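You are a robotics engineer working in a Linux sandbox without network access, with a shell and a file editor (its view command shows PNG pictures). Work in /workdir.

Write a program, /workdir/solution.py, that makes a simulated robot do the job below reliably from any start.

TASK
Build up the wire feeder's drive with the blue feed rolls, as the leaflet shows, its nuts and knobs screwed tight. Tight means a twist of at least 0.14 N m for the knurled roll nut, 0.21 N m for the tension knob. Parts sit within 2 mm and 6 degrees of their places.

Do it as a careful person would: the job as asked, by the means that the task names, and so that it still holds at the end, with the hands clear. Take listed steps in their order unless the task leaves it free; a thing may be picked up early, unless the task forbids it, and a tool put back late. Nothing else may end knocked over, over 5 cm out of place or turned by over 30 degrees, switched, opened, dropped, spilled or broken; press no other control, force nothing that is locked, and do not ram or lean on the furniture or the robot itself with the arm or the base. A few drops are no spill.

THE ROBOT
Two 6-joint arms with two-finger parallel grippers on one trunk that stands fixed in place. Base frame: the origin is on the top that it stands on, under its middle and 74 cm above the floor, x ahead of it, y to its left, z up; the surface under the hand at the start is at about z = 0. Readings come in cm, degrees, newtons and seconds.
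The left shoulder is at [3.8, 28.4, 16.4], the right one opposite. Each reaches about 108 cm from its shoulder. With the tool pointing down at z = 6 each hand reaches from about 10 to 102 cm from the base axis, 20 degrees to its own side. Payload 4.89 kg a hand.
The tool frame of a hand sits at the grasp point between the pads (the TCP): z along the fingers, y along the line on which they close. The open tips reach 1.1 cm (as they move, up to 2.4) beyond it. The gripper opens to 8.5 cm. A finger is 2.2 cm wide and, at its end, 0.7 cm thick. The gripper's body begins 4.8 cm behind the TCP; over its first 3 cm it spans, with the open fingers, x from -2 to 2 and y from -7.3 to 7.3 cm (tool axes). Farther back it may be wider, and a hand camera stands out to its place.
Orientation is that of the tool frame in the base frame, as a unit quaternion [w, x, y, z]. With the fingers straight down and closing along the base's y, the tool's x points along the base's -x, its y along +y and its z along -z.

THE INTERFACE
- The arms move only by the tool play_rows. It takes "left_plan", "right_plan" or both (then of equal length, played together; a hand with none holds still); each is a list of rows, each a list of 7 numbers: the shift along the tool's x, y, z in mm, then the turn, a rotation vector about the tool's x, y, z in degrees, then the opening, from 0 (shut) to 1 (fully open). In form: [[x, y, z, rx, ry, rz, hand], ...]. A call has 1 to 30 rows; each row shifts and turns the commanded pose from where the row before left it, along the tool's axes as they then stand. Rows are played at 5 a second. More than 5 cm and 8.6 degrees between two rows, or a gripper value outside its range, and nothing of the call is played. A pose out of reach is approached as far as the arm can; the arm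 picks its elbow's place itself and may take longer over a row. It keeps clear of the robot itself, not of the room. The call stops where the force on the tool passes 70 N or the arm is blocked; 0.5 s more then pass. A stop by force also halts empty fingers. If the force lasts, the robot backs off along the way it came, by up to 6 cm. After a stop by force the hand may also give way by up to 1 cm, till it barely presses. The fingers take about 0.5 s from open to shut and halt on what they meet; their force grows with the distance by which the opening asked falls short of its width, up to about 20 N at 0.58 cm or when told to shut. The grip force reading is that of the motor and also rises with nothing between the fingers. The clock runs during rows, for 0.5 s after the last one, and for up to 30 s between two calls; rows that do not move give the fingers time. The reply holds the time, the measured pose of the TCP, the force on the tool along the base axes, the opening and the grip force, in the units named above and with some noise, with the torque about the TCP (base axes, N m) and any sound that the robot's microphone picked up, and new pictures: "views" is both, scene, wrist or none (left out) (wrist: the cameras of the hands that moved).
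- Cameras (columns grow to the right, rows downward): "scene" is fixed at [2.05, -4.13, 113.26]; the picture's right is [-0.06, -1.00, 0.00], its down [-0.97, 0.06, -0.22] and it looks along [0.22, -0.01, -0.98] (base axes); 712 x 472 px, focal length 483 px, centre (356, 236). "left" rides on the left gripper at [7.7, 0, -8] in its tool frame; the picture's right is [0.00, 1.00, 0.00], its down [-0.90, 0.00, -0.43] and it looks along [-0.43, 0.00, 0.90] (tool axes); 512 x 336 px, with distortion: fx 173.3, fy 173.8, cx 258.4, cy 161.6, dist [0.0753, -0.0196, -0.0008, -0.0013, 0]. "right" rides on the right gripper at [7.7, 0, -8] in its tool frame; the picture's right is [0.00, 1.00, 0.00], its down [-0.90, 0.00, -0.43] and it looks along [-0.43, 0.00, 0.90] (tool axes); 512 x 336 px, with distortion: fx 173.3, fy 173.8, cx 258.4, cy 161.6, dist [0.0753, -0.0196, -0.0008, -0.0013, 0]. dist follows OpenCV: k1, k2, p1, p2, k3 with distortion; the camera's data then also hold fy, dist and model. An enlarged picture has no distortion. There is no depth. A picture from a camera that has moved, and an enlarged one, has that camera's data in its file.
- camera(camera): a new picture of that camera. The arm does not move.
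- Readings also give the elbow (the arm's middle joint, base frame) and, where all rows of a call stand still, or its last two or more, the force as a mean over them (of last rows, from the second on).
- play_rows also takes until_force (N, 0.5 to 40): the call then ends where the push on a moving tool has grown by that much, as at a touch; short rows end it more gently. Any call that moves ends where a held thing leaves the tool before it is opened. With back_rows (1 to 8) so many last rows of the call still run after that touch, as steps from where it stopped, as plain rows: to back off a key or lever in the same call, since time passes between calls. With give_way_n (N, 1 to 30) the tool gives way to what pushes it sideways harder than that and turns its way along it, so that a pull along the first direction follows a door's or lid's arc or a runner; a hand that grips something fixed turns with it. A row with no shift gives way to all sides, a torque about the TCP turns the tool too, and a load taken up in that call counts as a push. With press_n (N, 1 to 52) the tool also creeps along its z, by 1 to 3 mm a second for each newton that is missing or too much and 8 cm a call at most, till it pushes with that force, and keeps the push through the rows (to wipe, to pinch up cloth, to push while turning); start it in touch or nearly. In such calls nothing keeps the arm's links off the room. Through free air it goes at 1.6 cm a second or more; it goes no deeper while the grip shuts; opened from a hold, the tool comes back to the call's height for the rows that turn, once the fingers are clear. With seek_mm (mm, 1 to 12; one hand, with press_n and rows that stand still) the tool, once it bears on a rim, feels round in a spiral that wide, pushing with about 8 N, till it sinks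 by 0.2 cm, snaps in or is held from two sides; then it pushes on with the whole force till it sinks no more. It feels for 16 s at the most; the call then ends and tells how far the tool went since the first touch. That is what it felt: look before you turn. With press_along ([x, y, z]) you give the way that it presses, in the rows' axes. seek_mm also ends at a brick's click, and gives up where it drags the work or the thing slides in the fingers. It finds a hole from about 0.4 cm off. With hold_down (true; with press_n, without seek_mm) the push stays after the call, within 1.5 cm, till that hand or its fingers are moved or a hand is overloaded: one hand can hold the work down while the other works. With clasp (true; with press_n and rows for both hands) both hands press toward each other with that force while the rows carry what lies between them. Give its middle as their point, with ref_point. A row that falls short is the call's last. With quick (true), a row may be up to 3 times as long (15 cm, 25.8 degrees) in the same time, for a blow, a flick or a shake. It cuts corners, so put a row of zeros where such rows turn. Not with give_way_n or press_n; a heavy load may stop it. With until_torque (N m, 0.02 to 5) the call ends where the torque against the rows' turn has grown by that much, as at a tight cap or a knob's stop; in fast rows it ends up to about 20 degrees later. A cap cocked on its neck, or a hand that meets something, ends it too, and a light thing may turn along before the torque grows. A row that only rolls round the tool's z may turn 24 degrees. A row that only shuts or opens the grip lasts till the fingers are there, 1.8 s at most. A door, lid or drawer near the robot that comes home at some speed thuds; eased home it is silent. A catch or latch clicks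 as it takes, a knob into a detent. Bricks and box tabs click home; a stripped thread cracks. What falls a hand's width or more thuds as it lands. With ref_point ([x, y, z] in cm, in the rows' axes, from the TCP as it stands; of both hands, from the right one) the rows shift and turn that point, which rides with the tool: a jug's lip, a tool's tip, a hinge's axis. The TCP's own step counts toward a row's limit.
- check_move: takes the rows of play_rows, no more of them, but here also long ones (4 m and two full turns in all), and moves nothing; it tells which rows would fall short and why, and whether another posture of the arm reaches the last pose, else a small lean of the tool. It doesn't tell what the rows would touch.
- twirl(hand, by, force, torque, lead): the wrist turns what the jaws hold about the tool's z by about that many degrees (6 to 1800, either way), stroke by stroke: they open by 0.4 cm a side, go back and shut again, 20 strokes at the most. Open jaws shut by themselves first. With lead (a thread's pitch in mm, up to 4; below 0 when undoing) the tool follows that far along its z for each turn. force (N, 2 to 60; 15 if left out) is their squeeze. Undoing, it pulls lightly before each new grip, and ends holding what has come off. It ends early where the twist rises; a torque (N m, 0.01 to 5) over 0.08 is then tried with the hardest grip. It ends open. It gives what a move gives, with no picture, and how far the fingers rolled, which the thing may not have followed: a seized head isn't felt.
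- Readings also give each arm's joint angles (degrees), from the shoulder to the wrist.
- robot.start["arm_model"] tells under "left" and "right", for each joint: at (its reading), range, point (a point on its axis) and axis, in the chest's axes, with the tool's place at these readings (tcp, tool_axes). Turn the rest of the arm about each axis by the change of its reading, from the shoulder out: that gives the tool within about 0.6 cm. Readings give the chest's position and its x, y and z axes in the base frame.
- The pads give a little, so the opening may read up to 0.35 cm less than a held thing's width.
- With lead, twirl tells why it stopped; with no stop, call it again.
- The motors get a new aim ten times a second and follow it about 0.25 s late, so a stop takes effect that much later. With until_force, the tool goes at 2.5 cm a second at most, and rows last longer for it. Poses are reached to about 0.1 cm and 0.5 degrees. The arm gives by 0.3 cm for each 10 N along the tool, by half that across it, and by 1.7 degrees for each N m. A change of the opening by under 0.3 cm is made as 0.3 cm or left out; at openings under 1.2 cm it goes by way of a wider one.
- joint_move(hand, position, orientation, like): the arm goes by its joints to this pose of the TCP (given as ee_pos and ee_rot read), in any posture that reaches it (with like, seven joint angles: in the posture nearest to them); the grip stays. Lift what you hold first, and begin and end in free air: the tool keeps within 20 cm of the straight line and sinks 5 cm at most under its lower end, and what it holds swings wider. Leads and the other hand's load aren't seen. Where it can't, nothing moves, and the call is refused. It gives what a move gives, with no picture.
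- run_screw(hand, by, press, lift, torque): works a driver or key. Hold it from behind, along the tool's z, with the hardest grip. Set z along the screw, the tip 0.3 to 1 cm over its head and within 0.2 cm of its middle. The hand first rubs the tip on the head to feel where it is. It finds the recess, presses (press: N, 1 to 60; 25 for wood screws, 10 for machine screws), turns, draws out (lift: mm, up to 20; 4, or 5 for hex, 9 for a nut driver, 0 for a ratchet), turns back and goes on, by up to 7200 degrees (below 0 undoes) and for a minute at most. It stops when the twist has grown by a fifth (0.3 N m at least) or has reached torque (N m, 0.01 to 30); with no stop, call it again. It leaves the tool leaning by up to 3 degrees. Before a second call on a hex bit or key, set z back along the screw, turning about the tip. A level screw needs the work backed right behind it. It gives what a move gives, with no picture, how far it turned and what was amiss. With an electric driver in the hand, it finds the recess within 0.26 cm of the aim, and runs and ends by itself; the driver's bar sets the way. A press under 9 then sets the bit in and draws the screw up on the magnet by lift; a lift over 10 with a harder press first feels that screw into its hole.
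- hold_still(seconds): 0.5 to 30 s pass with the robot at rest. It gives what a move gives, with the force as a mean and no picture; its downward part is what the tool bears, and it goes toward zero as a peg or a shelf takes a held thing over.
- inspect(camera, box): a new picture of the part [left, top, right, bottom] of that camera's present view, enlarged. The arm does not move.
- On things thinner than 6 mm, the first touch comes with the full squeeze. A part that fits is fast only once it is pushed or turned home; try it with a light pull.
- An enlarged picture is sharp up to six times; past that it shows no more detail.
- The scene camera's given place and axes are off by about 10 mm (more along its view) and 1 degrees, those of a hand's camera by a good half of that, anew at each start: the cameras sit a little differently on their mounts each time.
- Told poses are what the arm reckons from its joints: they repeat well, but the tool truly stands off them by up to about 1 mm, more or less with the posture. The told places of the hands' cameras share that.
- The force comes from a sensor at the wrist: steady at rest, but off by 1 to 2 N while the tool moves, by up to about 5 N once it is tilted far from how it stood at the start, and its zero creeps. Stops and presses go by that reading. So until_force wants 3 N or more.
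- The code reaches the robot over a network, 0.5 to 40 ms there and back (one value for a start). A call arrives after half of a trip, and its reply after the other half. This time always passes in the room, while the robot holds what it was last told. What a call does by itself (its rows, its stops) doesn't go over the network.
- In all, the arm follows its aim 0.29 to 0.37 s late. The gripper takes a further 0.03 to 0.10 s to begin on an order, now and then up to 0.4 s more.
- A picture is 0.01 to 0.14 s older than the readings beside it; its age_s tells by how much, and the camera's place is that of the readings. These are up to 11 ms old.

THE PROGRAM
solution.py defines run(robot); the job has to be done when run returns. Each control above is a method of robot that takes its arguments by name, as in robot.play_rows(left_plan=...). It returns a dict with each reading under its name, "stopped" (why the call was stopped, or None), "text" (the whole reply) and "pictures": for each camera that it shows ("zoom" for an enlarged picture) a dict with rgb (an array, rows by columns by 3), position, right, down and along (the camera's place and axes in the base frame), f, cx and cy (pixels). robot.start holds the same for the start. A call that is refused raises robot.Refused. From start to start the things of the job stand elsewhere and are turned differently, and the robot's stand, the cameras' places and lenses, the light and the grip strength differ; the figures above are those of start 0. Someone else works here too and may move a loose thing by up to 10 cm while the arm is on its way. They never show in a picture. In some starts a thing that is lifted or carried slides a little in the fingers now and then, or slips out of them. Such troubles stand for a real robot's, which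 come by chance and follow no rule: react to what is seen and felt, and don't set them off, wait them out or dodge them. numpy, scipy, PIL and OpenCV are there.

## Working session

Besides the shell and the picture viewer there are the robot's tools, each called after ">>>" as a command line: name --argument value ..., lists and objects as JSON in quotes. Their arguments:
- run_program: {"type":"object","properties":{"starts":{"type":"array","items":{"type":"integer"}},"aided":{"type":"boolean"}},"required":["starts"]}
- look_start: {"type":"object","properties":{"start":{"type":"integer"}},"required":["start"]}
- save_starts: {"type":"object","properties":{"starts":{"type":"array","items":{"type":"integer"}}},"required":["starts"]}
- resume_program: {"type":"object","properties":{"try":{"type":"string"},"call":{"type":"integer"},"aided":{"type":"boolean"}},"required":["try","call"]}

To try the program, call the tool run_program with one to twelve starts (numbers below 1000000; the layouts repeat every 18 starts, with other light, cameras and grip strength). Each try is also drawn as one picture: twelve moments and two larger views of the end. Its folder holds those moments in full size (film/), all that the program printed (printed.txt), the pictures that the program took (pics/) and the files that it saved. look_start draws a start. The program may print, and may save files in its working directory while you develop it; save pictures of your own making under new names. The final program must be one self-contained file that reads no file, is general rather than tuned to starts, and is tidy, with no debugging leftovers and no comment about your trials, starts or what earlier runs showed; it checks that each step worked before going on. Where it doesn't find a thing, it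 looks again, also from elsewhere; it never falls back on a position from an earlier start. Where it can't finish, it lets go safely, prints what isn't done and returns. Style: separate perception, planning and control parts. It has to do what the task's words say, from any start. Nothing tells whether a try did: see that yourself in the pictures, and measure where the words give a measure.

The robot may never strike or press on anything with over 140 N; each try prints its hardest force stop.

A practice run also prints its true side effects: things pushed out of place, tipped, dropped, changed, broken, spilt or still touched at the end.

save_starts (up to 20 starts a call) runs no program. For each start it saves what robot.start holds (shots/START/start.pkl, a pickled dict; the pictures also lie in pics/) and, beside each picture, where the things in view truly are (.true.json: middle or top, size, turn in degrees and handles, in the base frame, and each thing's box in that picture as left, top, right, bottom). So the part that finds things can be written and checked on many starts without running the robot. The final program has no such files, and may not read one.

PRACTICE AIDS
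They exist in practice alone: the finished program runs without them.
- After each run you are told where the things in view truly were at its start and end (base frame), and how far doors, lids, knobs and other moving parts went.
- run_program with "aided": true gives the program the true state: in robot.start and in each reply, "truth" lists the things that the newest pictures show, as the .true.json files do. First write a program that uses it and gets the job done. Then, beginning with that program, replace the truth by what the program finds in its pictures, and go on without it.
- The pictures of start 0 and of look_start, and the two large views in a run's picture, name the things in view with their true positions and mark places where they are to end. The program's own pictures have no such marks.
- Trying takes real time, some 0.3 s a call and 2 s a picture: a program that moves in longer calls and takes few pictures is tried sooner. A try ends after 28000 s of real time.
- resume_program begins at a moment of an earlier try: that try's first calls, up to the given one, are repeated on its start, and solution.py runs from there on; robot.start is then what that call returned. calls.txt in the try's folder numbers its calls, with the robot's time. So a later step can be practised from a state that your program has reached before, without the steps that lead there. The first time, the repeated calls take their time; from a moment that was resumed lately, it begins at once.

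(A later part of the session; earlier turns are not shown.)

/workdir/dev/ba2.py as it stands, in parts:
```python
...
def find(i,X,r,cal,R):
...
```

```bash
cd /workdir; head -42 runs/006_start0/printed.txt
```

```text
move       2.2 [-0.1  0.8  0.2] [ 0.    -0.115  0.   ] [0.4, 0.9, 0.4]
still      3.2 [-0.6  0.8  0.2] [0. 0. 0.] [0.2, 0.4, 0.5]
still5     4.8 [-0.7  0.8  0.2] [0. 0. 0.] [0.1, 0.5, 0.3]
corr       5.6 [ 0.  -0.3  0.2] [0.115 0.    0.   ] [0.5, 0.7, 0.1]
corr       6.4 [ 0.  -0.3  0.2] [0. 0. 0.] [0.8, 0.8, 0.1]
corr       7.3 [0.2 0.5 0. ] [0. 0. 0.] [0.3, 0.9, 0.1]
+.2x       8.1 [0.2 0.4 0. ] [0. 0. 0.] [0.7, 0.8, 0.1]
+.2x       8.9 [0.2 0.5 0. ] [0. 0. 0.] [0.5, 0.8, 0.0]
+.2x       9.7 [0.2 0.4 0. ] [0. 0. 0.] [0.5, 0.7, -0.1]
+.2x       10.5 [0.2 0.5 0. ] [0. 0. 0.] [0.7, 0.5, 0.0]
-.2x       11.3 [0.2 0.4 0. ] [0. 0. 0.] [0.5, 0.6, 0.2]
-.2x       12.2 [0.2 0.4 0. ] [0. 0. 0.] [0.8, 0.6, 0.2]
-.2x       13.0 [0.2 0.5 0. ] [0. 0. 0.] [0.5, 0.9, 0.1]
-.2x       13.8 [0.2 0.4 0. ] [0. 0. 0.] [0.6, 0.7, 0.3]
+10z       14.6 [ -0.2   0.4 -10.3] [0. 0. 0.] [-0.2, 0.3, -0.5]
+10z       15.4 [ -0.1   0.6 -20.1] [0. 0. 0.] [0.4, -0.2, 0.1]
-20z       16.4 [ 0.6  0.3 -0.5] [0.115 0.    0.   ] [0.1, 0.1, -0.4]
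+-40z      17.6 [ 0.2  0.5 -0.2] [0. 0. 0.] [-0.1, 0.2, 0.0]
+-40x      18.6 [ 0.7  0.8 -0.4] [0.115 0.115 0.   ] [0.3, 0.5, -0.5]
+-20rz     19.6 [ 0.2  0.2 -0.5] [0.115 0.    0.   ] [0.0, 0.9, -0.5]
move       22.0 [ 0.5 -0.1 -0.2] [0.028 0.16  0.303] [0.3, 0.7, -0.4]
still      22.9 [ 0.4  0.  -0.2] [-0.066  0.094  0.209] [0.3, 0.9, -0.3]
still5     24.5 [ 0.4  0.  -0.2] [-0.066  0.094  0.05 ] [0.5, 0.9, -0.5]
corr       25.3 [-0.6  0.  -0.2] [-0.066  0.094  0.05 ] [0.4, 0.6, -0.3]
corr       26.1 [0.5 0.3 0.8] [-0.066  0.094  0.05 ] [-0.1, 0.9, -0.6]
corr       26.9 [-0.7 -0.1 -0.3] [ 0.009 -0.413 -0.363] [0.6, 0.6, 0.1]
+.2x       27.7 [-1.  -0.8 -0.4] [ 0.009 -0.413 -0.363] [0.6, 0.6, 0.1]
+.2x       28.5 [-0.9 -0.8 -0.4] [ 0.009 -0.413 -0.363] [0.4, 0.5, -0.1]
+.2x       29.4 [-1.  -0.8 -0.4] [ 0.009 -0.413 -0.363] [0.5, 0.7, -0.1]
+.2x       30.2 [-1.  -0.8 -0.4] [ 0.009 -0.413 -0.363] [0.5, 0.7, 0.0]
-.2x       31.0 [-1.  -0.8 -0.4] [ 0.009 -0.413 -0.363] [0.6, 0.6, -0.2]
-.2x       31.8 [-1.  -0.8 -0.4] [ 0.009 -0.413 -0.363] [0.4, 0.8, -0.2]
-.2x       32.6 [-0.9 -0.8 -0.4] [ 0.009 -0.413 -0.363] [0.6, 0.7, -0.1]
-.2x       33.4 [-1.  -0.8 -0.4] [ 0.009 -0.413 -0.363] [0.6, 0.8, -0.1]
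+10z       34.2 [ -0.5  -0.2 -10.3] [ 0.009 -0.413 -0.363] [0.7, 1.2, 0.0]
+10z       35.1 [ -0.4  -0.5 -20.3] [-0.15  -0.385 -0.363] [0.6, 0.8, 0.2]
-20z       36.1 [-0.5 -0.6 -0.3] [ 0.009 -0.413 -0.363] [0.8, 0.6, -1.4]
+-40z      37.1 [-0.6 -0.6 -0.5] [-0.15  -0.385 -0.363] [0.6, 0.8, -0.5]
+-40x      38.1 [-0.9 -0.2 -0.3] [-0.216 -0.291 -0.363] [0.7, 0.0, -0.8]
+-20rz     39.1 [-0.6 -0.1 -0.4] [-0.15  -0.385 -0.204] [0.2, -0.1, 0.1]
time_s: 39.1
left_ee_pos: [52.07, 20.88, 33.47]
```

```bash
cd /workdir; cat > dev/truth.py <<'EOF'
import json, numpy as np, pickle
def truth(i):
    out=[]
    for c in('scene','left','right'):
        for t in json.load(open(f'/workdir/shots/{i}/pics/000_{c}.true.json'))['things']:
            if not any(t['name']==o['name'] and t['centre']==o['centre'] for o in out): out.append(t)
    return out
EOF
python3 - <<'EOF'
import sys; sys.path.insert(0,'dev')
from truth import *
import cv2
S=9; img=np.full((80*S,120*S,3),255,np.uint8); img2=img.copy()
col={'drive':(120,120,120),'brass':(0,160,160),'carri':(0,200,0),'blue ':(255,0,0),'press':(0,140,255),'knurl':(0,0,0),'tensi':(0,0,255),'red f':(200,0,255)}
P=lambda x,y:(int((60-y)*S),int((70-x)*S))
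for y in(42,-42): cv2.circle(img,P(6,y),int(7.5*S),(0,0,0),1)
cv2.circle(img,P(0,0),3,(0,0,0),2)
for i in range(18):
    T=truth(i); lf=[t for t in T if 'leaf' in t['name']][0]; a=np.radians(lf['yaw']+90); R=np.array([[np.cos(a),np.sin(a)],[-np.sin(a),np.cos(a)]])
    ps=[t for t in T if t is not lf]
    dl=[];
    for t in ps:
        c=np.array(t['centre'][:2]); q=R@(c-lf['centre'][:2])
        cv2.circle(img,P(*c),int(t['size'][0]/2*S),col[t['name'][:5]],1); cv2.putText(img,str(i),P(c[0]-.5,c[1]+.8),0,.35,col[t['name'][:5]])
        cv2.circle(img2,P(q[0]+58,q[1]),int(t['size'][0]/2*S),col[t['name'][:5]],1); cv2.putText(img2,str(i),P(q[0]+57.5,q[1]+.8),0,.35,col[t['name'][:5]])
    C=np.array([t['centre'][:2] for t in ps]); D=np.linalg.norm(C[:,None]-C,axis=2)+np.eye(len(C))*99
    k=np.unravel_index(D.argmin(),D.shape)
    print(i,len(ps),lf['centre'],lf['yaw'],'min pair',round(D.min(),1),ps[k[0]]['name'],ps[k[1]]['name'],set(t['foot_top_z'][0] for t in T))
cv2.rectangle(img2,P(58+9.65,21),P(58-9.65,-21),(0,0,0),1)
cv2.imwrite('out/a.png',np.vstack([img,img2]))
EOF
```

```text
0 13 [62.2, -9.2, 13.3] -91.0 min pair 8.5 knurled roll nut red feed roll {0.0}
1 12 [61.5, 17.2, 13.3] -89.0 min pair 7.2 drive pinion tension knob {0.0}
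2 14 [59.8, -5.5, 13.3] -84.0 min pair 7.7 blue feed roll red feed roll {0.0}
3 14 [60.4, -13.7, 13.3] -93.0 min pair 9.8 pressure arm knurled roll nut {0.0}
4 14 [54.0, 2.4, 13.3] -96.0 min pair 7.5 knurled roll nut red feed roll {0.0}
5 12 [54.7, -11.5, 13.3] -86.0 min pair 5.5 blue feed roll knurled roll nut {0.0}
6 13 [57.9, -4.3, 13.3] -88.0 min pair 6.1 drive pinion knurled roll nut {0.0}
7 12 [54.6, -1.2, 13.3] -88.0 min pair 9.5 pressure arm tension knob {0.0}
8 13 [55.7, 1.5, 13.3] -93.0 min pair 6.7 knurled roll nut tension knob {0.0}
9 14 [56.0, 11.7, 13.3] -92.0 min pair 6.8 brass wire guide blue feed roll {0.0}
10 14 [62.6, 14.2, 13.3] -90.0 min pair 7.1 drive pinion knurled roll nut {0.0}
11 14 [59.4, -10.9, 13.3] -89.0 min pair 8.3 brass wire guide carrier gear {0.0}
12 12 [60.6, -12.2, 13.3] -92.0 min pair 6.9 drive pinion tension knob {0.0}
13 11 [56.7, -13.6, 13.3] -93.0 min pair 8.5 pressure arm knurled roll nut {0.0}
14 12 [59.1, -5.7, 13.3] -86.0 min pair 8.6 pressure arm red feed roll {0.0}
15 13 [56.9, -1.0, 13.3] -100.0 min pair 5.7 brass wire guide knurled roll nut {0.0}
16 13 [54.4, -1.2, 13.3] -82.0 min pair 8.1 drive pinion red feed roll {0.0}
17 11 [59.0, -12.9, 13.3] -83.0 min pair 6.5 drive pinion red feed roll {0.0}
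```

View /workdir/out/a.png

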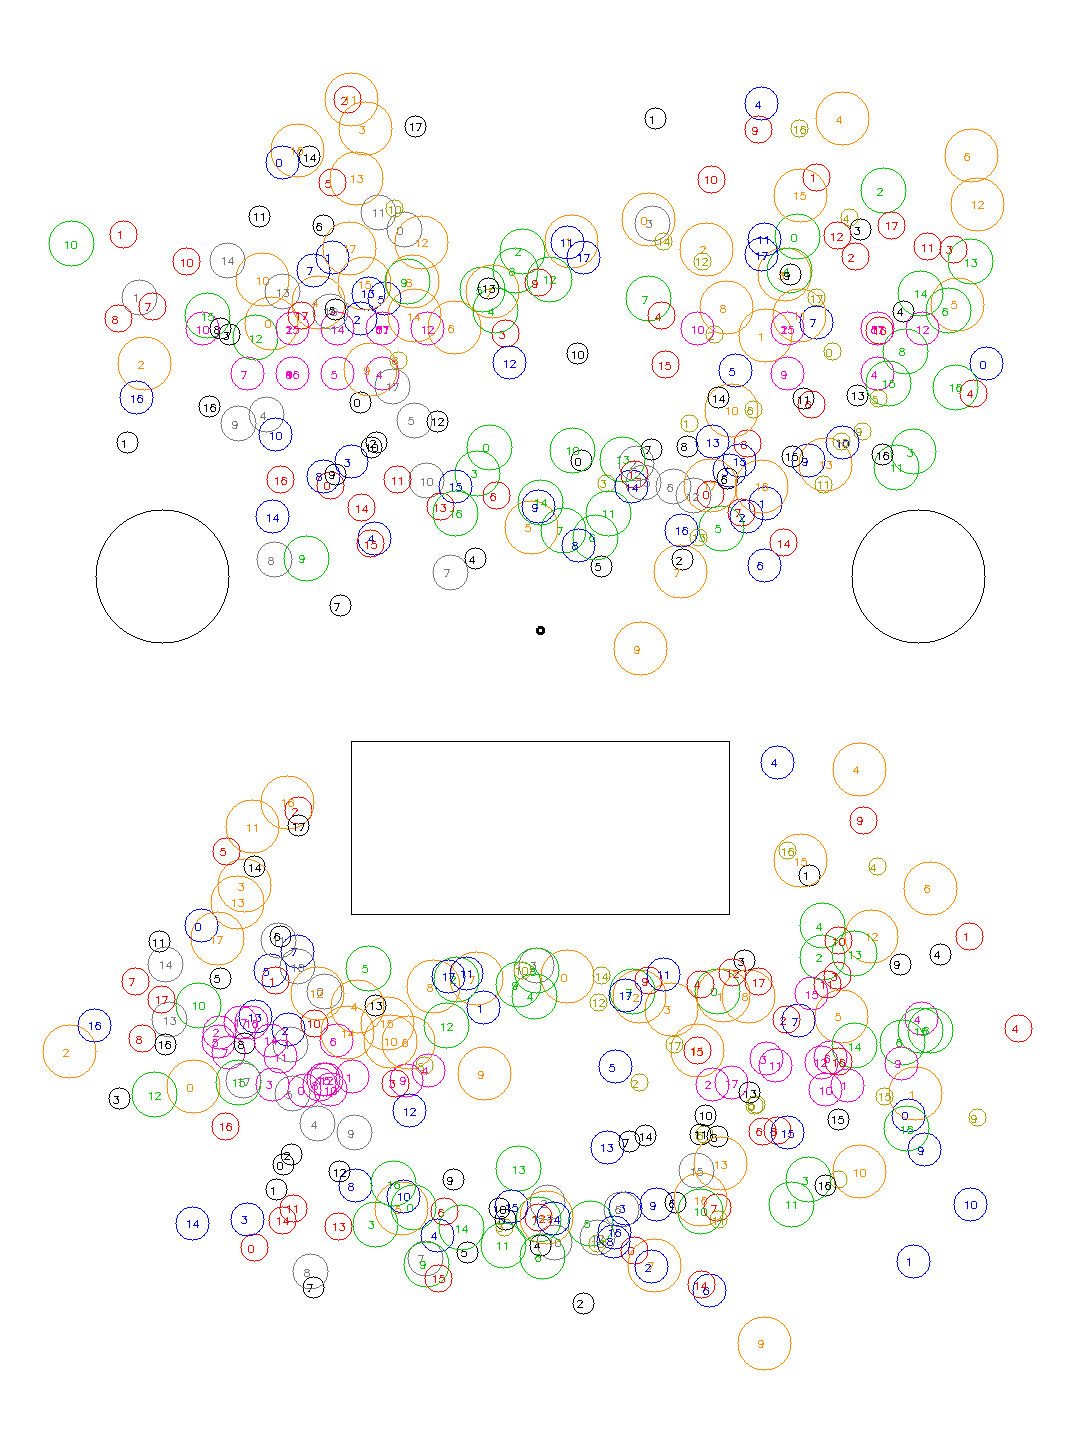

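```bash
cd /workdir; mkdir -p src; cat > dev/lib1.py <<'EOF'
import math
import numpy as np, pickle, time
import cv2
from scipy.spatial.transform import Rotation
np.set_printoptions(precision=2, suppress=True, linewidth=200)
UP=np.array([0,0,1.])
def turn(v): return Rotation.from_rotvec(v,degrees=True).as_matrix()
def rotvec(R): return Rotation.from_matrix(R).as_rotvec(degrees=True)
def rz(a): return turn([0,0,a])
def unit(v): return v/np.linalg.norm(v)
def wrap(a,period=360.): return (a+period/2)%period-period/2
DOWN=np.diag([-1.,1,-1])
def tool(yaw,lean=0): return rz(yaw)@DOWN@turn([0,lean,0])
class Arm:
    def __init__(s,model,chest):
        P=np.array(model['point'])+chest; A=np.array(model['axis']); tcp=np.array(model['tcp'])+chest
        s.base=P[0]; s.side=np.sign(s.base[1])
        n=unit(P[1]-P[0]); s.sh=(P[1]-P[0])@n
        z=np.array(model['tool_axes'])[:,2]
        flat=lambda v: np.linalg.norm(v-(v@n)*n)
        s.upper=flat(P[3]-P[1]); s.fore=flat(P[4]-P[3]); s.tl=(tcp-P[5])@z; w=tcp-s.tl*z
        s.off=(w-P[0])@n; s.wl=flat(w-P[5])
    def solve(s,p,R):
        z=R[:,2]; w=p-s.tl*z; d=w-s.base; r=math.hypot(d[0],d[1])
        if r<s.off+1: return None
        head=math.degrees(math.atan2(d[1],d[0])+s.side*math.asin(s.off/r))
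        f=rz(head)[:,0]; n=-s.side*rz(head)[:,1]
        u=unit(np.cross(z,rz(head)[:,1]))
        roll=math.degrees(math.atan2(-z@np.cross(u,-R[:,0]),u@-R[:,0]))
        return head,roll
def yaw_of(R): return math.degrees(math.atan2(-R[0,1],R[1,1]))
class Bot:
    def __init__(s,robot):
        s.r=robot; s.last=robot.start
        s.arm={h:Arm(robot.start['arm_model'][h],np.array(robot.start['chest position'])) for h in('left','right')}
        s.op={'left':1.,'right':1.}
    def pose(s,h):
        q=s.last[h+'_ee_rot']; return np.array(s.last[h+'_ee_pos'],float),Rotation.from_quat([*q[1:],q[0]]).as_matrix()
    def wound(s,h,p,R):
        y=yaw_of(R); k=s.arm[h].solve(p,R)
        if k is None: return y
        return k[0]+k[1]+wrap(y-k[0]-k[1])
    def rows(s,h,way,step=4.5,rstep=8.,op=None):
        p,R=s.pose(h); out=[]
        if op is None: op=s.op[h]
        for p1,R1 in way:
            p1=np.array(p1,float); y0,y1=s.wound(h,p,R),s.wound(h,p1,R1)
            T0=rz(-y0)@R; dT=rotvec(T0.T@rz(-y1)@R1); p0=p
            n=max(1,math.ceil(max(np.linalg.norm(p1-p0)/step,(abs(y1-y0)+np.linalg.norm(dT))/rstep)))
            for t in np.arange(1,n+1)/n:
                q=p0+t*(p1-p0); S=rz(y0+t*(y1-y0))@T0@turn(t*dT)
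                out.append([float(x) for x in (*(R.T@(q-p)*10),*rotvec(R.T@S),op)]); p,R=q,S
        return out
    def play(s,h,rows,**kw):
        for i in range(0,len(rows),30):
            s.last=s.r.play_rows(**{h+'_plan':rows[i:i+30]},**kw); s.op[h]=rows[i:i+30][-1][6]
            if s.last['stopped']: print('STOP',s.last['stopped']); break
        return s.last
    def go(s,h,*way,op=None,step=4.5,still=0,**kw):
        rows=s.rows(h,way,op=op,step=step); return s.play(h,rows+[[0]*6+[rows[-1][6]]]*still,**kw)
    def check(s,h,*way): return s.r.check_move(**{h+'_plan':s.rows(h,way,step=25,rstep=60)})['text']
    def parkpose(s,h,head,r=38,z=36):
        a=s.arm[h]; H=rz(head*a.side); return a.base*[1,1,0]+H@[r,-a.side*a.off,z],tool(head*a.side)
    def park(s,h,head,**kw):
        a=s.arm[h]; p,R=s.pose(h); h0=a.solve(p,R)[0]*a.side
        n=max(1,int(abs(head-h0)/20))
        return s.go(h,(np.r_[p[:2],max(p[2],36)],R),*[s.parkpose(h,x,**kw) for x in np.linspace(h0,head,n+1)[1:]])
    def st(s,h,tag=''):
        l=s.last; p,R=s.pose(h)
        print(tag,'t',l['time_s'],p,'yaw %.1f'%yaw_of(R),'z',R[:,2],'F',l[h+'_contact_force'],'M',l[h+'_moment'],'gap',l[h+'_finger_gap'],l[h+'_gripper_force'],l['stopped'])
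    def extra(s):
        print('   >>',' | '.join(x for x in s.last['text'].split('\n') if not x.startswith(('left_','right_','chest','time_s'))))
    def cam(s,c): return s.r.camera(camera=c)['pictures'][c]
    def zoom_at(s,h,X,k=6):
        p,R=s.pose(h); c=p+R@np.array([7.7,0,-8]); A=np.array([[0,1,0],[-.9025,0,-.4305],[-.4305,0,.9025]])@R.T
        v=A@(np.array(X)-c); u=258.4+173.3*v[0]/v[2]; w=161.6+173.8*v[1]/v[2]
        hw,hh=256/k,168/k
        u=np.clip(u,hw,512-hw); w=np.clip(w,hh,336-hh)
        return s.r.inspect(camera=h,box=[int(round(b)) for b in [u-hw,w-hh,u+hw,w+hh]])['pictures']['zoom']
EOF
cat > dev/e5.py <<'EOF'
def run(robot):
    b=Bot(robot)
    a=b.arm['left']; print(vars(a))
    for h in b.arm: print(b.arm[h].solve(*b.pose(h)),b.last[h+'_joint angles'])
    pts=[(21,46),(25.8,44.8),(19.6,38),(18,39.5),(16,31.5),(7.8,29.5),(8,26),(-2.1,11),(12.7,29.7),(2.7,22),(26.3,48.2),(27,46),(22,35.7),(26,35),(16,23),(-2,-11)]
    b.go('right',([35,-15,36],tool(0)))
    short=lambda t:'ok' if t.startswith('every') else t[t.find('(')+1:][:60].split(';')[0].replace('the arm would meet','meets')+t[t.find('short by'):][8:16]
    t0=time.time()
    for head in (30,90,160):
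        b.park('left',head); b.st('left'); print(b.last['left_joint angles'])
        for x,y in pts:
            res=[]
            for yaw in (90,0,180):
                res.append(short(b.check('right',([x,y,14],tool(yaw)),([x,y,2.7],tool(yaw)))))
            print(head,x,y,res)
    print(time.time()-t0)
    b.park('left',10); b.park('right',90)
    for x,y in pts:
        bear=math.degrees(math.atan2(y-42,x-6)); res=[]
        for yaw,lean in ((bear+90,0),(bear-90,0),(bear,15),(bear,28),(bear+180,-15),(bear+180,-28)):
            R=tool(yaw,lean); p=np.array([x,y,2.7]); res.append(short(b.check('left',(p+rz(bear)@[14,0,20],R),(p-8*R[:,2],R),(p,R)))[:22])
        print('near',x,y,round(math.hypot(y-42,x-6)),res)
EOF
cat dev/lib1.py dev/e5.py > solution.py
```

```text
(no output)
```

>>> run_program --starts '[0]' --aided true

```text
start 0: the program ran to its end; ended at 25 s after 246 calls; force stops 0; side effects: none; picture: runs/007_start0/film.png
truly, at the start (base frame, cm): drive pinion middle [44.5, 15.1, 1.2], turned 15.0 degrees; brass wire guide middle [30.9, -32.5, 2.0], turned -113.0 degrees; carrier gear middle [20.3, 5.6, 1.3], turned 46.0 degrees; blue feed roll middle [52.0, 28.6, 0.7], turned 106.0 degrees; pressure arm middle [34.1, 29.8, 1.5], turned 11.0 degrees; carrier gear middle [43.7, -28.6, 1.3], turned 80.0 degrees; blue feed roll middle [29.6, -49.6, 0.7], turned -42.0 degrees; pressure arm middle [45.6, -12.0, 1.5], turned -73.0 degrees; knurled roll nut middle [25.3, 19.9, 0.9], turned -39.0 degrees; tension knob middle [16.1, 23.3, 1.3], turned 2.0 degrees; knurled roll nut middle [18.8, -4.6, 0.9], turned -111.0 degrees; tension knob middle [15.1, -18.9, 1.3], turned -85.0 degrees; feeder leaflet middle [62.2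, -9.2, 13.3], turned -91.0 degrees; red feed roll middle [33.5, 17.5, 0.7], turned -90.0 degrees
truly, at the end (base frame, cm): drive pinion middle [44.5, 15.1, 1.2], turned 15.0 degrees; brass wire guide middle [30.9, -32.5, 2.0], turned -113.0 degrees; carrier gear middle [20.3, 5.6, 1.3], turned 46.0 degrees; blue feed roll middle [52.0, 28.6, 0.7], turned 106.0 degrees; pressure arm middle [34.1, 29.8, 1.5], turned 11.0 degrees; carrier gear middle [43.7, -28.6, 1.3], turned 80.0 degrees; pressure arm middle [45.6, -12.0, 1.5], turned -73.0 degrees; knurled roll nut middle [25.3, 19.9, 0.9], turned -39.0 degrees; tension knob middle [16.1, 23.3, 1.3], turned 2.0 degrees; knurled roll nut middle [18.8, -4.6, 0.9], turned -111.0 degrees; tension knob middle [15.1, -18.9, 1.3], turned -85.0 degrees; red feed roll middle [33.5, 17.5, 0.7], turned -90.0 degrees
s at the shoulder) 3.3 cm ', 'row 3: joint 3 at its end (1 is at the shoulder) 3.3 cm ', 'row 3: joint 3 at its end (1 is at the shoulder) 3.3 cm ']
160 27 46 ['row 3: joint 3 at its end (1 is at the shoulder) 0.8 cm ', 'row 3: joint 3 at its end (1 is at the shoulder) 0.8 cm ', 'row 3: joint 3 at its end (1 is at the shoulder) 0.8 cm ']
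160 22 35.7 ['ok', 'ok', 'ok']
160 26 35 ['ok', 'ok', 'ok']
160 16 23 ['ok', 'ok', 'ok']
160 -2 -11 ['ok', 'ok', 'ok']
19.936286449432373
near 21 46 16 ['row 3: meets the robot', 'row 3: meets the robot', 'row 3: meets the robot', 'ok', 'row 6: meets the robot', 'ok']
near 25.8 44.8 20 ['row 4: meets the robot', 'row 4: meets the robot', 'ok', 'ok', 'ok', 'ok']
near 19.6 38 14 ['row 3: meets the robot', 'row 3: meets the robot', 'row 3: meets the robot', 'ok', 'row 5: meets the robot', 'ok']
near 18 39.5 12 ['row 3: meets the robot', 'row 3: meets the robot', 'row 2: meets the robot', 'row 3: meets the robot', 'row 4: meets the robot', 'ok']
near 16 31.5 14 ['row 3: meets the robot', 'row 4: meets the robot', 'row 4: meets the robot', 'ok', 'row 5: meets the robot', 'ok']
near 7.8 29.5 13 ['row 3: meets the robot', 'row 5: meets the robot', 'row 3: meets the robot', 'row 4: meets the robot', 'row 3: meets the robot', 'ok']
near 8 26 16 ['row 3: meets the robot', 'row 5: meets the robot', 'row 4: meets the robot', 'ok', 'row 4: meets the robot', 'ok']
near -2.1 11 32 ['row 3: meets the robot', 'row 4: meets the robot', 'row 3: meets the robot', 'row 3: meets the robot', 'row 3: meets the robot', 'row 3: meets the robot']
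near 12.7 29.7 14 ['row 3: meets the robot', 'row 4: meets the robot', 'row 3: meets the robot', 'ok', 'row 4: meets the robot', 'ok']
near 2.7 22 20 ['row 5: meets the robot', 'row 6: meets the robot', 'ok', 'row 3: meets the robot', 'row 4: meets the robot', 'row 3: meets the robot']
near 26.3 48.2 21 ['row 4: meets the robot', 'row 4: meets the robot', 'ok', 'ok', 'ok', 'ok']
near 27 46 21 ['row 4: meets the robot', 'row 4: meets the robot', 'ok', 'ok', 'ok', 'ok']
near 22 35.7 17 ['row 2: meets the robot', 'row 4: meets the robot', 'ok', 'ok', 'ok', 'ok']
near 26 35 21 ['row 4: meets the robot', 'row 4: meets the robot', 'ok', 'ok', 'ok', 'ok']
near 16 23 21 ['row 4: meets the robot', 'row 5: meets the robot', 'ok', 'ok', 'ok', 'ok']
near -2 -11 54 ['row 5: meets the robot', 'row 5: meets the robot', 'row 4: meets the other', 'row 4: meets the other', 'row 4: meets the other', 'row 4: meets the other']
```

```bash
cd /workdir; cat runs/007_start0/printed.txt | sed "s/the robot's/R/g; s/row [0-9]: //g" | cut -c1-210
```

```text
{'base': array([ 6.  , 41.99, 16.39]), 'side': np.float64(1.0), 'sh': np.float64(13.801351383107386), 'upper': np.float64(42.501138398390026), 'fore': np.float64(39.2036503147819), 'tl': np.float64(24.184227999
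(-9.290609660603515, 9.290609660603517) [9.3, -0.4, 0.0, 92.2, 91.8, 90.0, 9.3]
(12.992376427435609, -12.99237642743561) [13.0, 3.5, 0.0, 82.5, 86.0, 90.0, 13.0]
 t 4.0 [45.6  49.44 36.02] yaw 30.3 z [ 0. -0. -1.] F [-1.0, -0.9, -0.2] M [0.14, -0.15, 0.01] gap 8.52 0.0 None
[-30.2, -15.2, 0.0, 101.1, 86.0, 89.8, 0.0]
30 21 46 ['meets the other arm 0.6 cm ', 'meets the other arm 18.0 cm', 'meets the other arm 2.3 cm ']
30 25.8 44.8 ['meets the other arm 0.9 cm ', 'meets the other arm 0.9 cm ', 'meets the other arm 0.9 cm ']
30 19.6 38 ['meets the other arm 18.9 cm', 'meets the other arm 15.6 cm', 'meets the other arm 12.7 cm']
30 18 39.5 ['meets the other arm 0.8 cm ', 'meets the other arm 17.8 cm', 'meets the other arm 15.2 cm']
30 16 31.5 ['meets the other arm 16.3 cm', 'meets the other arm 13.8 cm', 'meets the other arm 12.0 cm']
30 7.8 29.5 ['meets the other arm 15.9 cm', 'meets the other arm 18.4 cm', 'meets the other arm 14.3 cm']
30 8 26 ['meets the other arm 11.2 cm', 'meets the other arm 15.6 cm', 'meets the other arm 12.0 cm']
30 -2.1 11 ["meets R body 3.9 cm ", "meets R body 3.3 cm ", "meets R body 7.5 cm "]
30 12.7 29.7 ['meets the other arm 15.8 cm', 'meets the other arm 15.8 cm', 'meets the other arm 12.7 cm']
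30 2.7 22 ['meets the other arm 10.0 cm', 'meets the other arm 12.8 cm', 'meets the other arm 11.5 cm']
30 26.3 48.2 ['joint 3 at its end (1 is at the shoulder) 3.2 cm ', 'joint 3 at its end (1 is at the shoulder) 3.2 cm ', 'joint 3 at its end (1 is at the shoulder) 3.3 cm ']
30 27 46 ['joint 3 at its end (1 is at the shoulder) 0.8 cm ', 'joint 3 at its end (1 is at the shoulder) 0.8 cm ', 'joint 3 at its end (1 is at the shoulder) 0.8 cm ']
30 22 35.7 ['meets the other arm 15.2 cm', 'meets the other arm 12.9 cm', 'meets the other arm 9.0 cm ']
30 26 35 ['meets the other arm 8.9 cm ', 'meets the other arm 8.4 cm ', 'meets the other arm 6.4 cm ']
30 16 23 ['meets the other arm 6.7 cm ', 'meets the other arm 8.5 cm ', 'meets the other arm 6.0 cm ']
30 -2 -11 ['ok', 'ok', 'ok']
 t 7.7 [19.49 80.1  36.09] yaw 89.8 z [-0.  0. -1.] F [-0.8, -1.2, 0.0] M [0.19, -0.13, 0.01] gap 8.52 0.1 None
[-89.7, -14.9, 0.0, 100.8, 85.8, 90.2, 0.2]
90 21 46 ['meets the other arm 5.5 cm ', 'meets the other arm 5.5 cm ', 'meets the other arm 5.5 cm ']
90 25.8 44.8 ['meets the other arm 2.7 cm ', 'meets the other arm 2.7 cm ', 'meets the other arm 2.7 cm ']
90 19.6 38 ['meets the other arm 19.2 cm', 'meets the other arm 19.2 cm', 'meets the other arm 19.2 cm']
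90 18 39.5 ['meets the other arm 1.0 cm ', 'meets the other arm 1.0 cm ', 'meets the other arm 1.0 cm ']
90 16 31.5 ['meets the other arm 6.4 cm ', 'meets the other arm 8.3 cm ', 'meets the other arm 7.9 cm ']
90 7.8 29.5 ['meets the other arm 11.3 cm', 'meets the other arm 4.1 cm ', 'meets the other arm 3.9 cm ']
90 8 26 ['ok', "meets R body 1.6 cm ", "meets R body 1.6 cm "]
90 -2.1 11 ["meets R body 3.9 cm ", "meets R body 3.3 cm ", "meets R body 7.3 cm "]
90 12.7 29.7 ['meets the other arm 1.0 cm ', 'meets the other arm 4.5 cm ', 'meets the other arm 5.1 cm ']
90 2.7 22 ['ok', 'ok', 'ok']
90 26.3 48.2 ['meets the other arm 4.9 cm ', 'meets the other arm 4.9 cm ', 'meets the other arm 4.8 cm ']
90 27 46 ['meets the other arm 2.7 cm ', 'meets the other arm 2.7 cm ', 'meets the other arm 2.7 cm ']
90 22 35.7 ['meets the other arm 15.4 cm', 'meets the other arm 15.4 cm', 'meets the other arm 15.4 cm']
90 26 35 ['meets the other arm 11.4 cm', 'meets the other arm 11.4 cm', 'meets the other arm 11.3 cm']
90 16 23 ['ok', 'ok', 'ok']
90 -2 -11 ['ok', 'ok', 'ok']
 t 11.8 [-25.12  67.66  35.97] yaw 159.9 z [ 0.  0. -1.] F [0.3, -0.2, -0.2] M [0.04, 0.03, -0.02] gap 8.52 0.2 None
[-159.9, -15.1, 0.0, 101.1, 85.9, 89.9, -0.2]
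160 21 46 ['meets the other arm 5.3 cm ', 'meets the other arm 3.2 cm ', "meets R body 2.6 cm "]
160 25.8 44.8 ['ok', 'ok', 'ok']
160 19.6 38 ['meets the other arm 1.7 cm ', 'meets the other arm 0.8 cm ', 'ok']
160 18 39.5 ['meets the other arm 4.5 cm ', 'meets the other arm 2.7 cm ', 'meets the other arm 0.7 cm ']
160 16 31.5 ["meets R body 1.3 cm ", 'ok', 'ok']
160 7.8 29.5 ['meets the other arm 6.9 cm ', 'meets the other arm 2.2 cm ', 'meets the other arm 2.0 cm ']
160 8 26 ['ok', "meets R body 1.6 cm ", "meets R body 1.6 cm "]
160 -2.1 11 ["meets R body 3.9 cm ", "meets R body 3.3 cm ", "meets R body 7.3 cm "]
160 12.7 29.7 ['ok', 'meets the other arm 11.3 cm', 'meets the other arm 11.3 cm']
160 2.7 22 ['ok', 'ok', 'ok']
160 26.3 48.2 ['joint 3 at its end (1 is at the shoulder) 3.3 cm ', 'joint 3 at its end (1 is at the shoulder) 3.3 cm ', 'joint 3 at its end (1 is at the shoulder) 3.3 cm ']
160 27 46 ['joint 3 at its end (1 is at the shoulder) 0.8 cm ', 'joint 3 at its end (1 is at the shoulder) 0.8 cm ', 'joint 3 at its end (1 is at the shoulder) 0.8 cm ']
160 22 35.7 ['ok', 'ok', 'ok']
160 26 35 ['ok', 'ok', 'ok']
160 16 23 ['ok', 'ok', 'ok']
160 -2 -11 ['ok', 'ok', 'ok']
19.936286449432373
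near 21 46 16 ['meets the robot', 'meets the robot', 'meets the robot', 'ok', 'meets the robot', 'ok']
near 25.8 44.8 20 ['meets the robot', 'meets the robot', 'ok', 'ok', 'ok', 'ok']
near 19.6 38 14 ['meets the robot', 'meets the robot', 'meets the robot', 'ok', 'meets the robot', 'ok']
near 18 39.5 12 ['meets the robot', 'meets the robot', 'meets the robot', 'meets the robot', 'meets the robot', 'ok']
near 16 31.5 14 ['meets the robot', 'meets the robot', 'meets the robot', 'ok', 'meets the robot', 'ok']
near 7.8 29.5 13 ['meets the robot', 'meets the robot', 'meets the robot', 'meets the robot', 'meets the robot', 'ok']
near 8 26 16 ['meets the robot', 'meets the robot', 'meets the robot', 'ok', 'meets the robot', 'ok']
near -2.1 11 32 ['meets the robot', 'meets the robot', 'meets the robot', 'meets the robot', 'meets the robot', 'meets the robot']
near 12.7 29.7 14 ['meets the robot', 'meets the robot', 'meets the robot', 'ok', 'meets the robot', 'ok']
near 2.7 22 20 ['meets the robot', 'meets the robot', 'ok', 'meets the robot', 'meets the robot', 'meets the robot']
near 26.3 48.2 21 ['meets the robot', 'meets the robot', 'ok', 'ok', 'ok', 'ok']
near 27 46 21 ['meets the robot', 'meets the robot', 'ok', 'ok', 'ok', 'ok']
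near 22 35.7 17 ['meets the robot', 'meets the robot', 'ok', 'ok', 'ok', 'ok']
near 26 35 21 ['meets the robot', 'meets the robot', 'ok', 'ok', 'ok', 'ok']
near 16 23 21 ['meets the robot', 'meets the robot', 'ok', 'ok', 'ok', 'ok']
near -2 -11 54 ['meets the robot', 'meets the robot', 'meets the other', 'meets the other', 'meets the other', 'meets the other']
```

```bash
cd /workdir; cat > dev/e6.py <<'EOF'
def run(robot):
    b=Bot(robot)
    for h in('left','right'):
        p,R=b.pose(h); b.go(h,(np.r_[p[:2],max(p[2],36)],R))
    for h,o,s in(('right','left',-1),('left','right',1)):
        b.park(o,140)
        if h=='left': b.park(h,10)
        for x,y,yaw in((46,s*33,0),(46,s*2,0),(28,-s*2,0),(27,-s*30,0),(22,-s*18,-s*170)):
            b.go(h,([x,y,34],tool(yaw))); b.st(h)
            robot.inspect(camera=h,box=[85,0,427,224])
        b.go(h,([40,s*10,36],tool(0)))
EOF
cat dev/lib1.py dev/e6.py > solution.py
```

```text
(no output)
```

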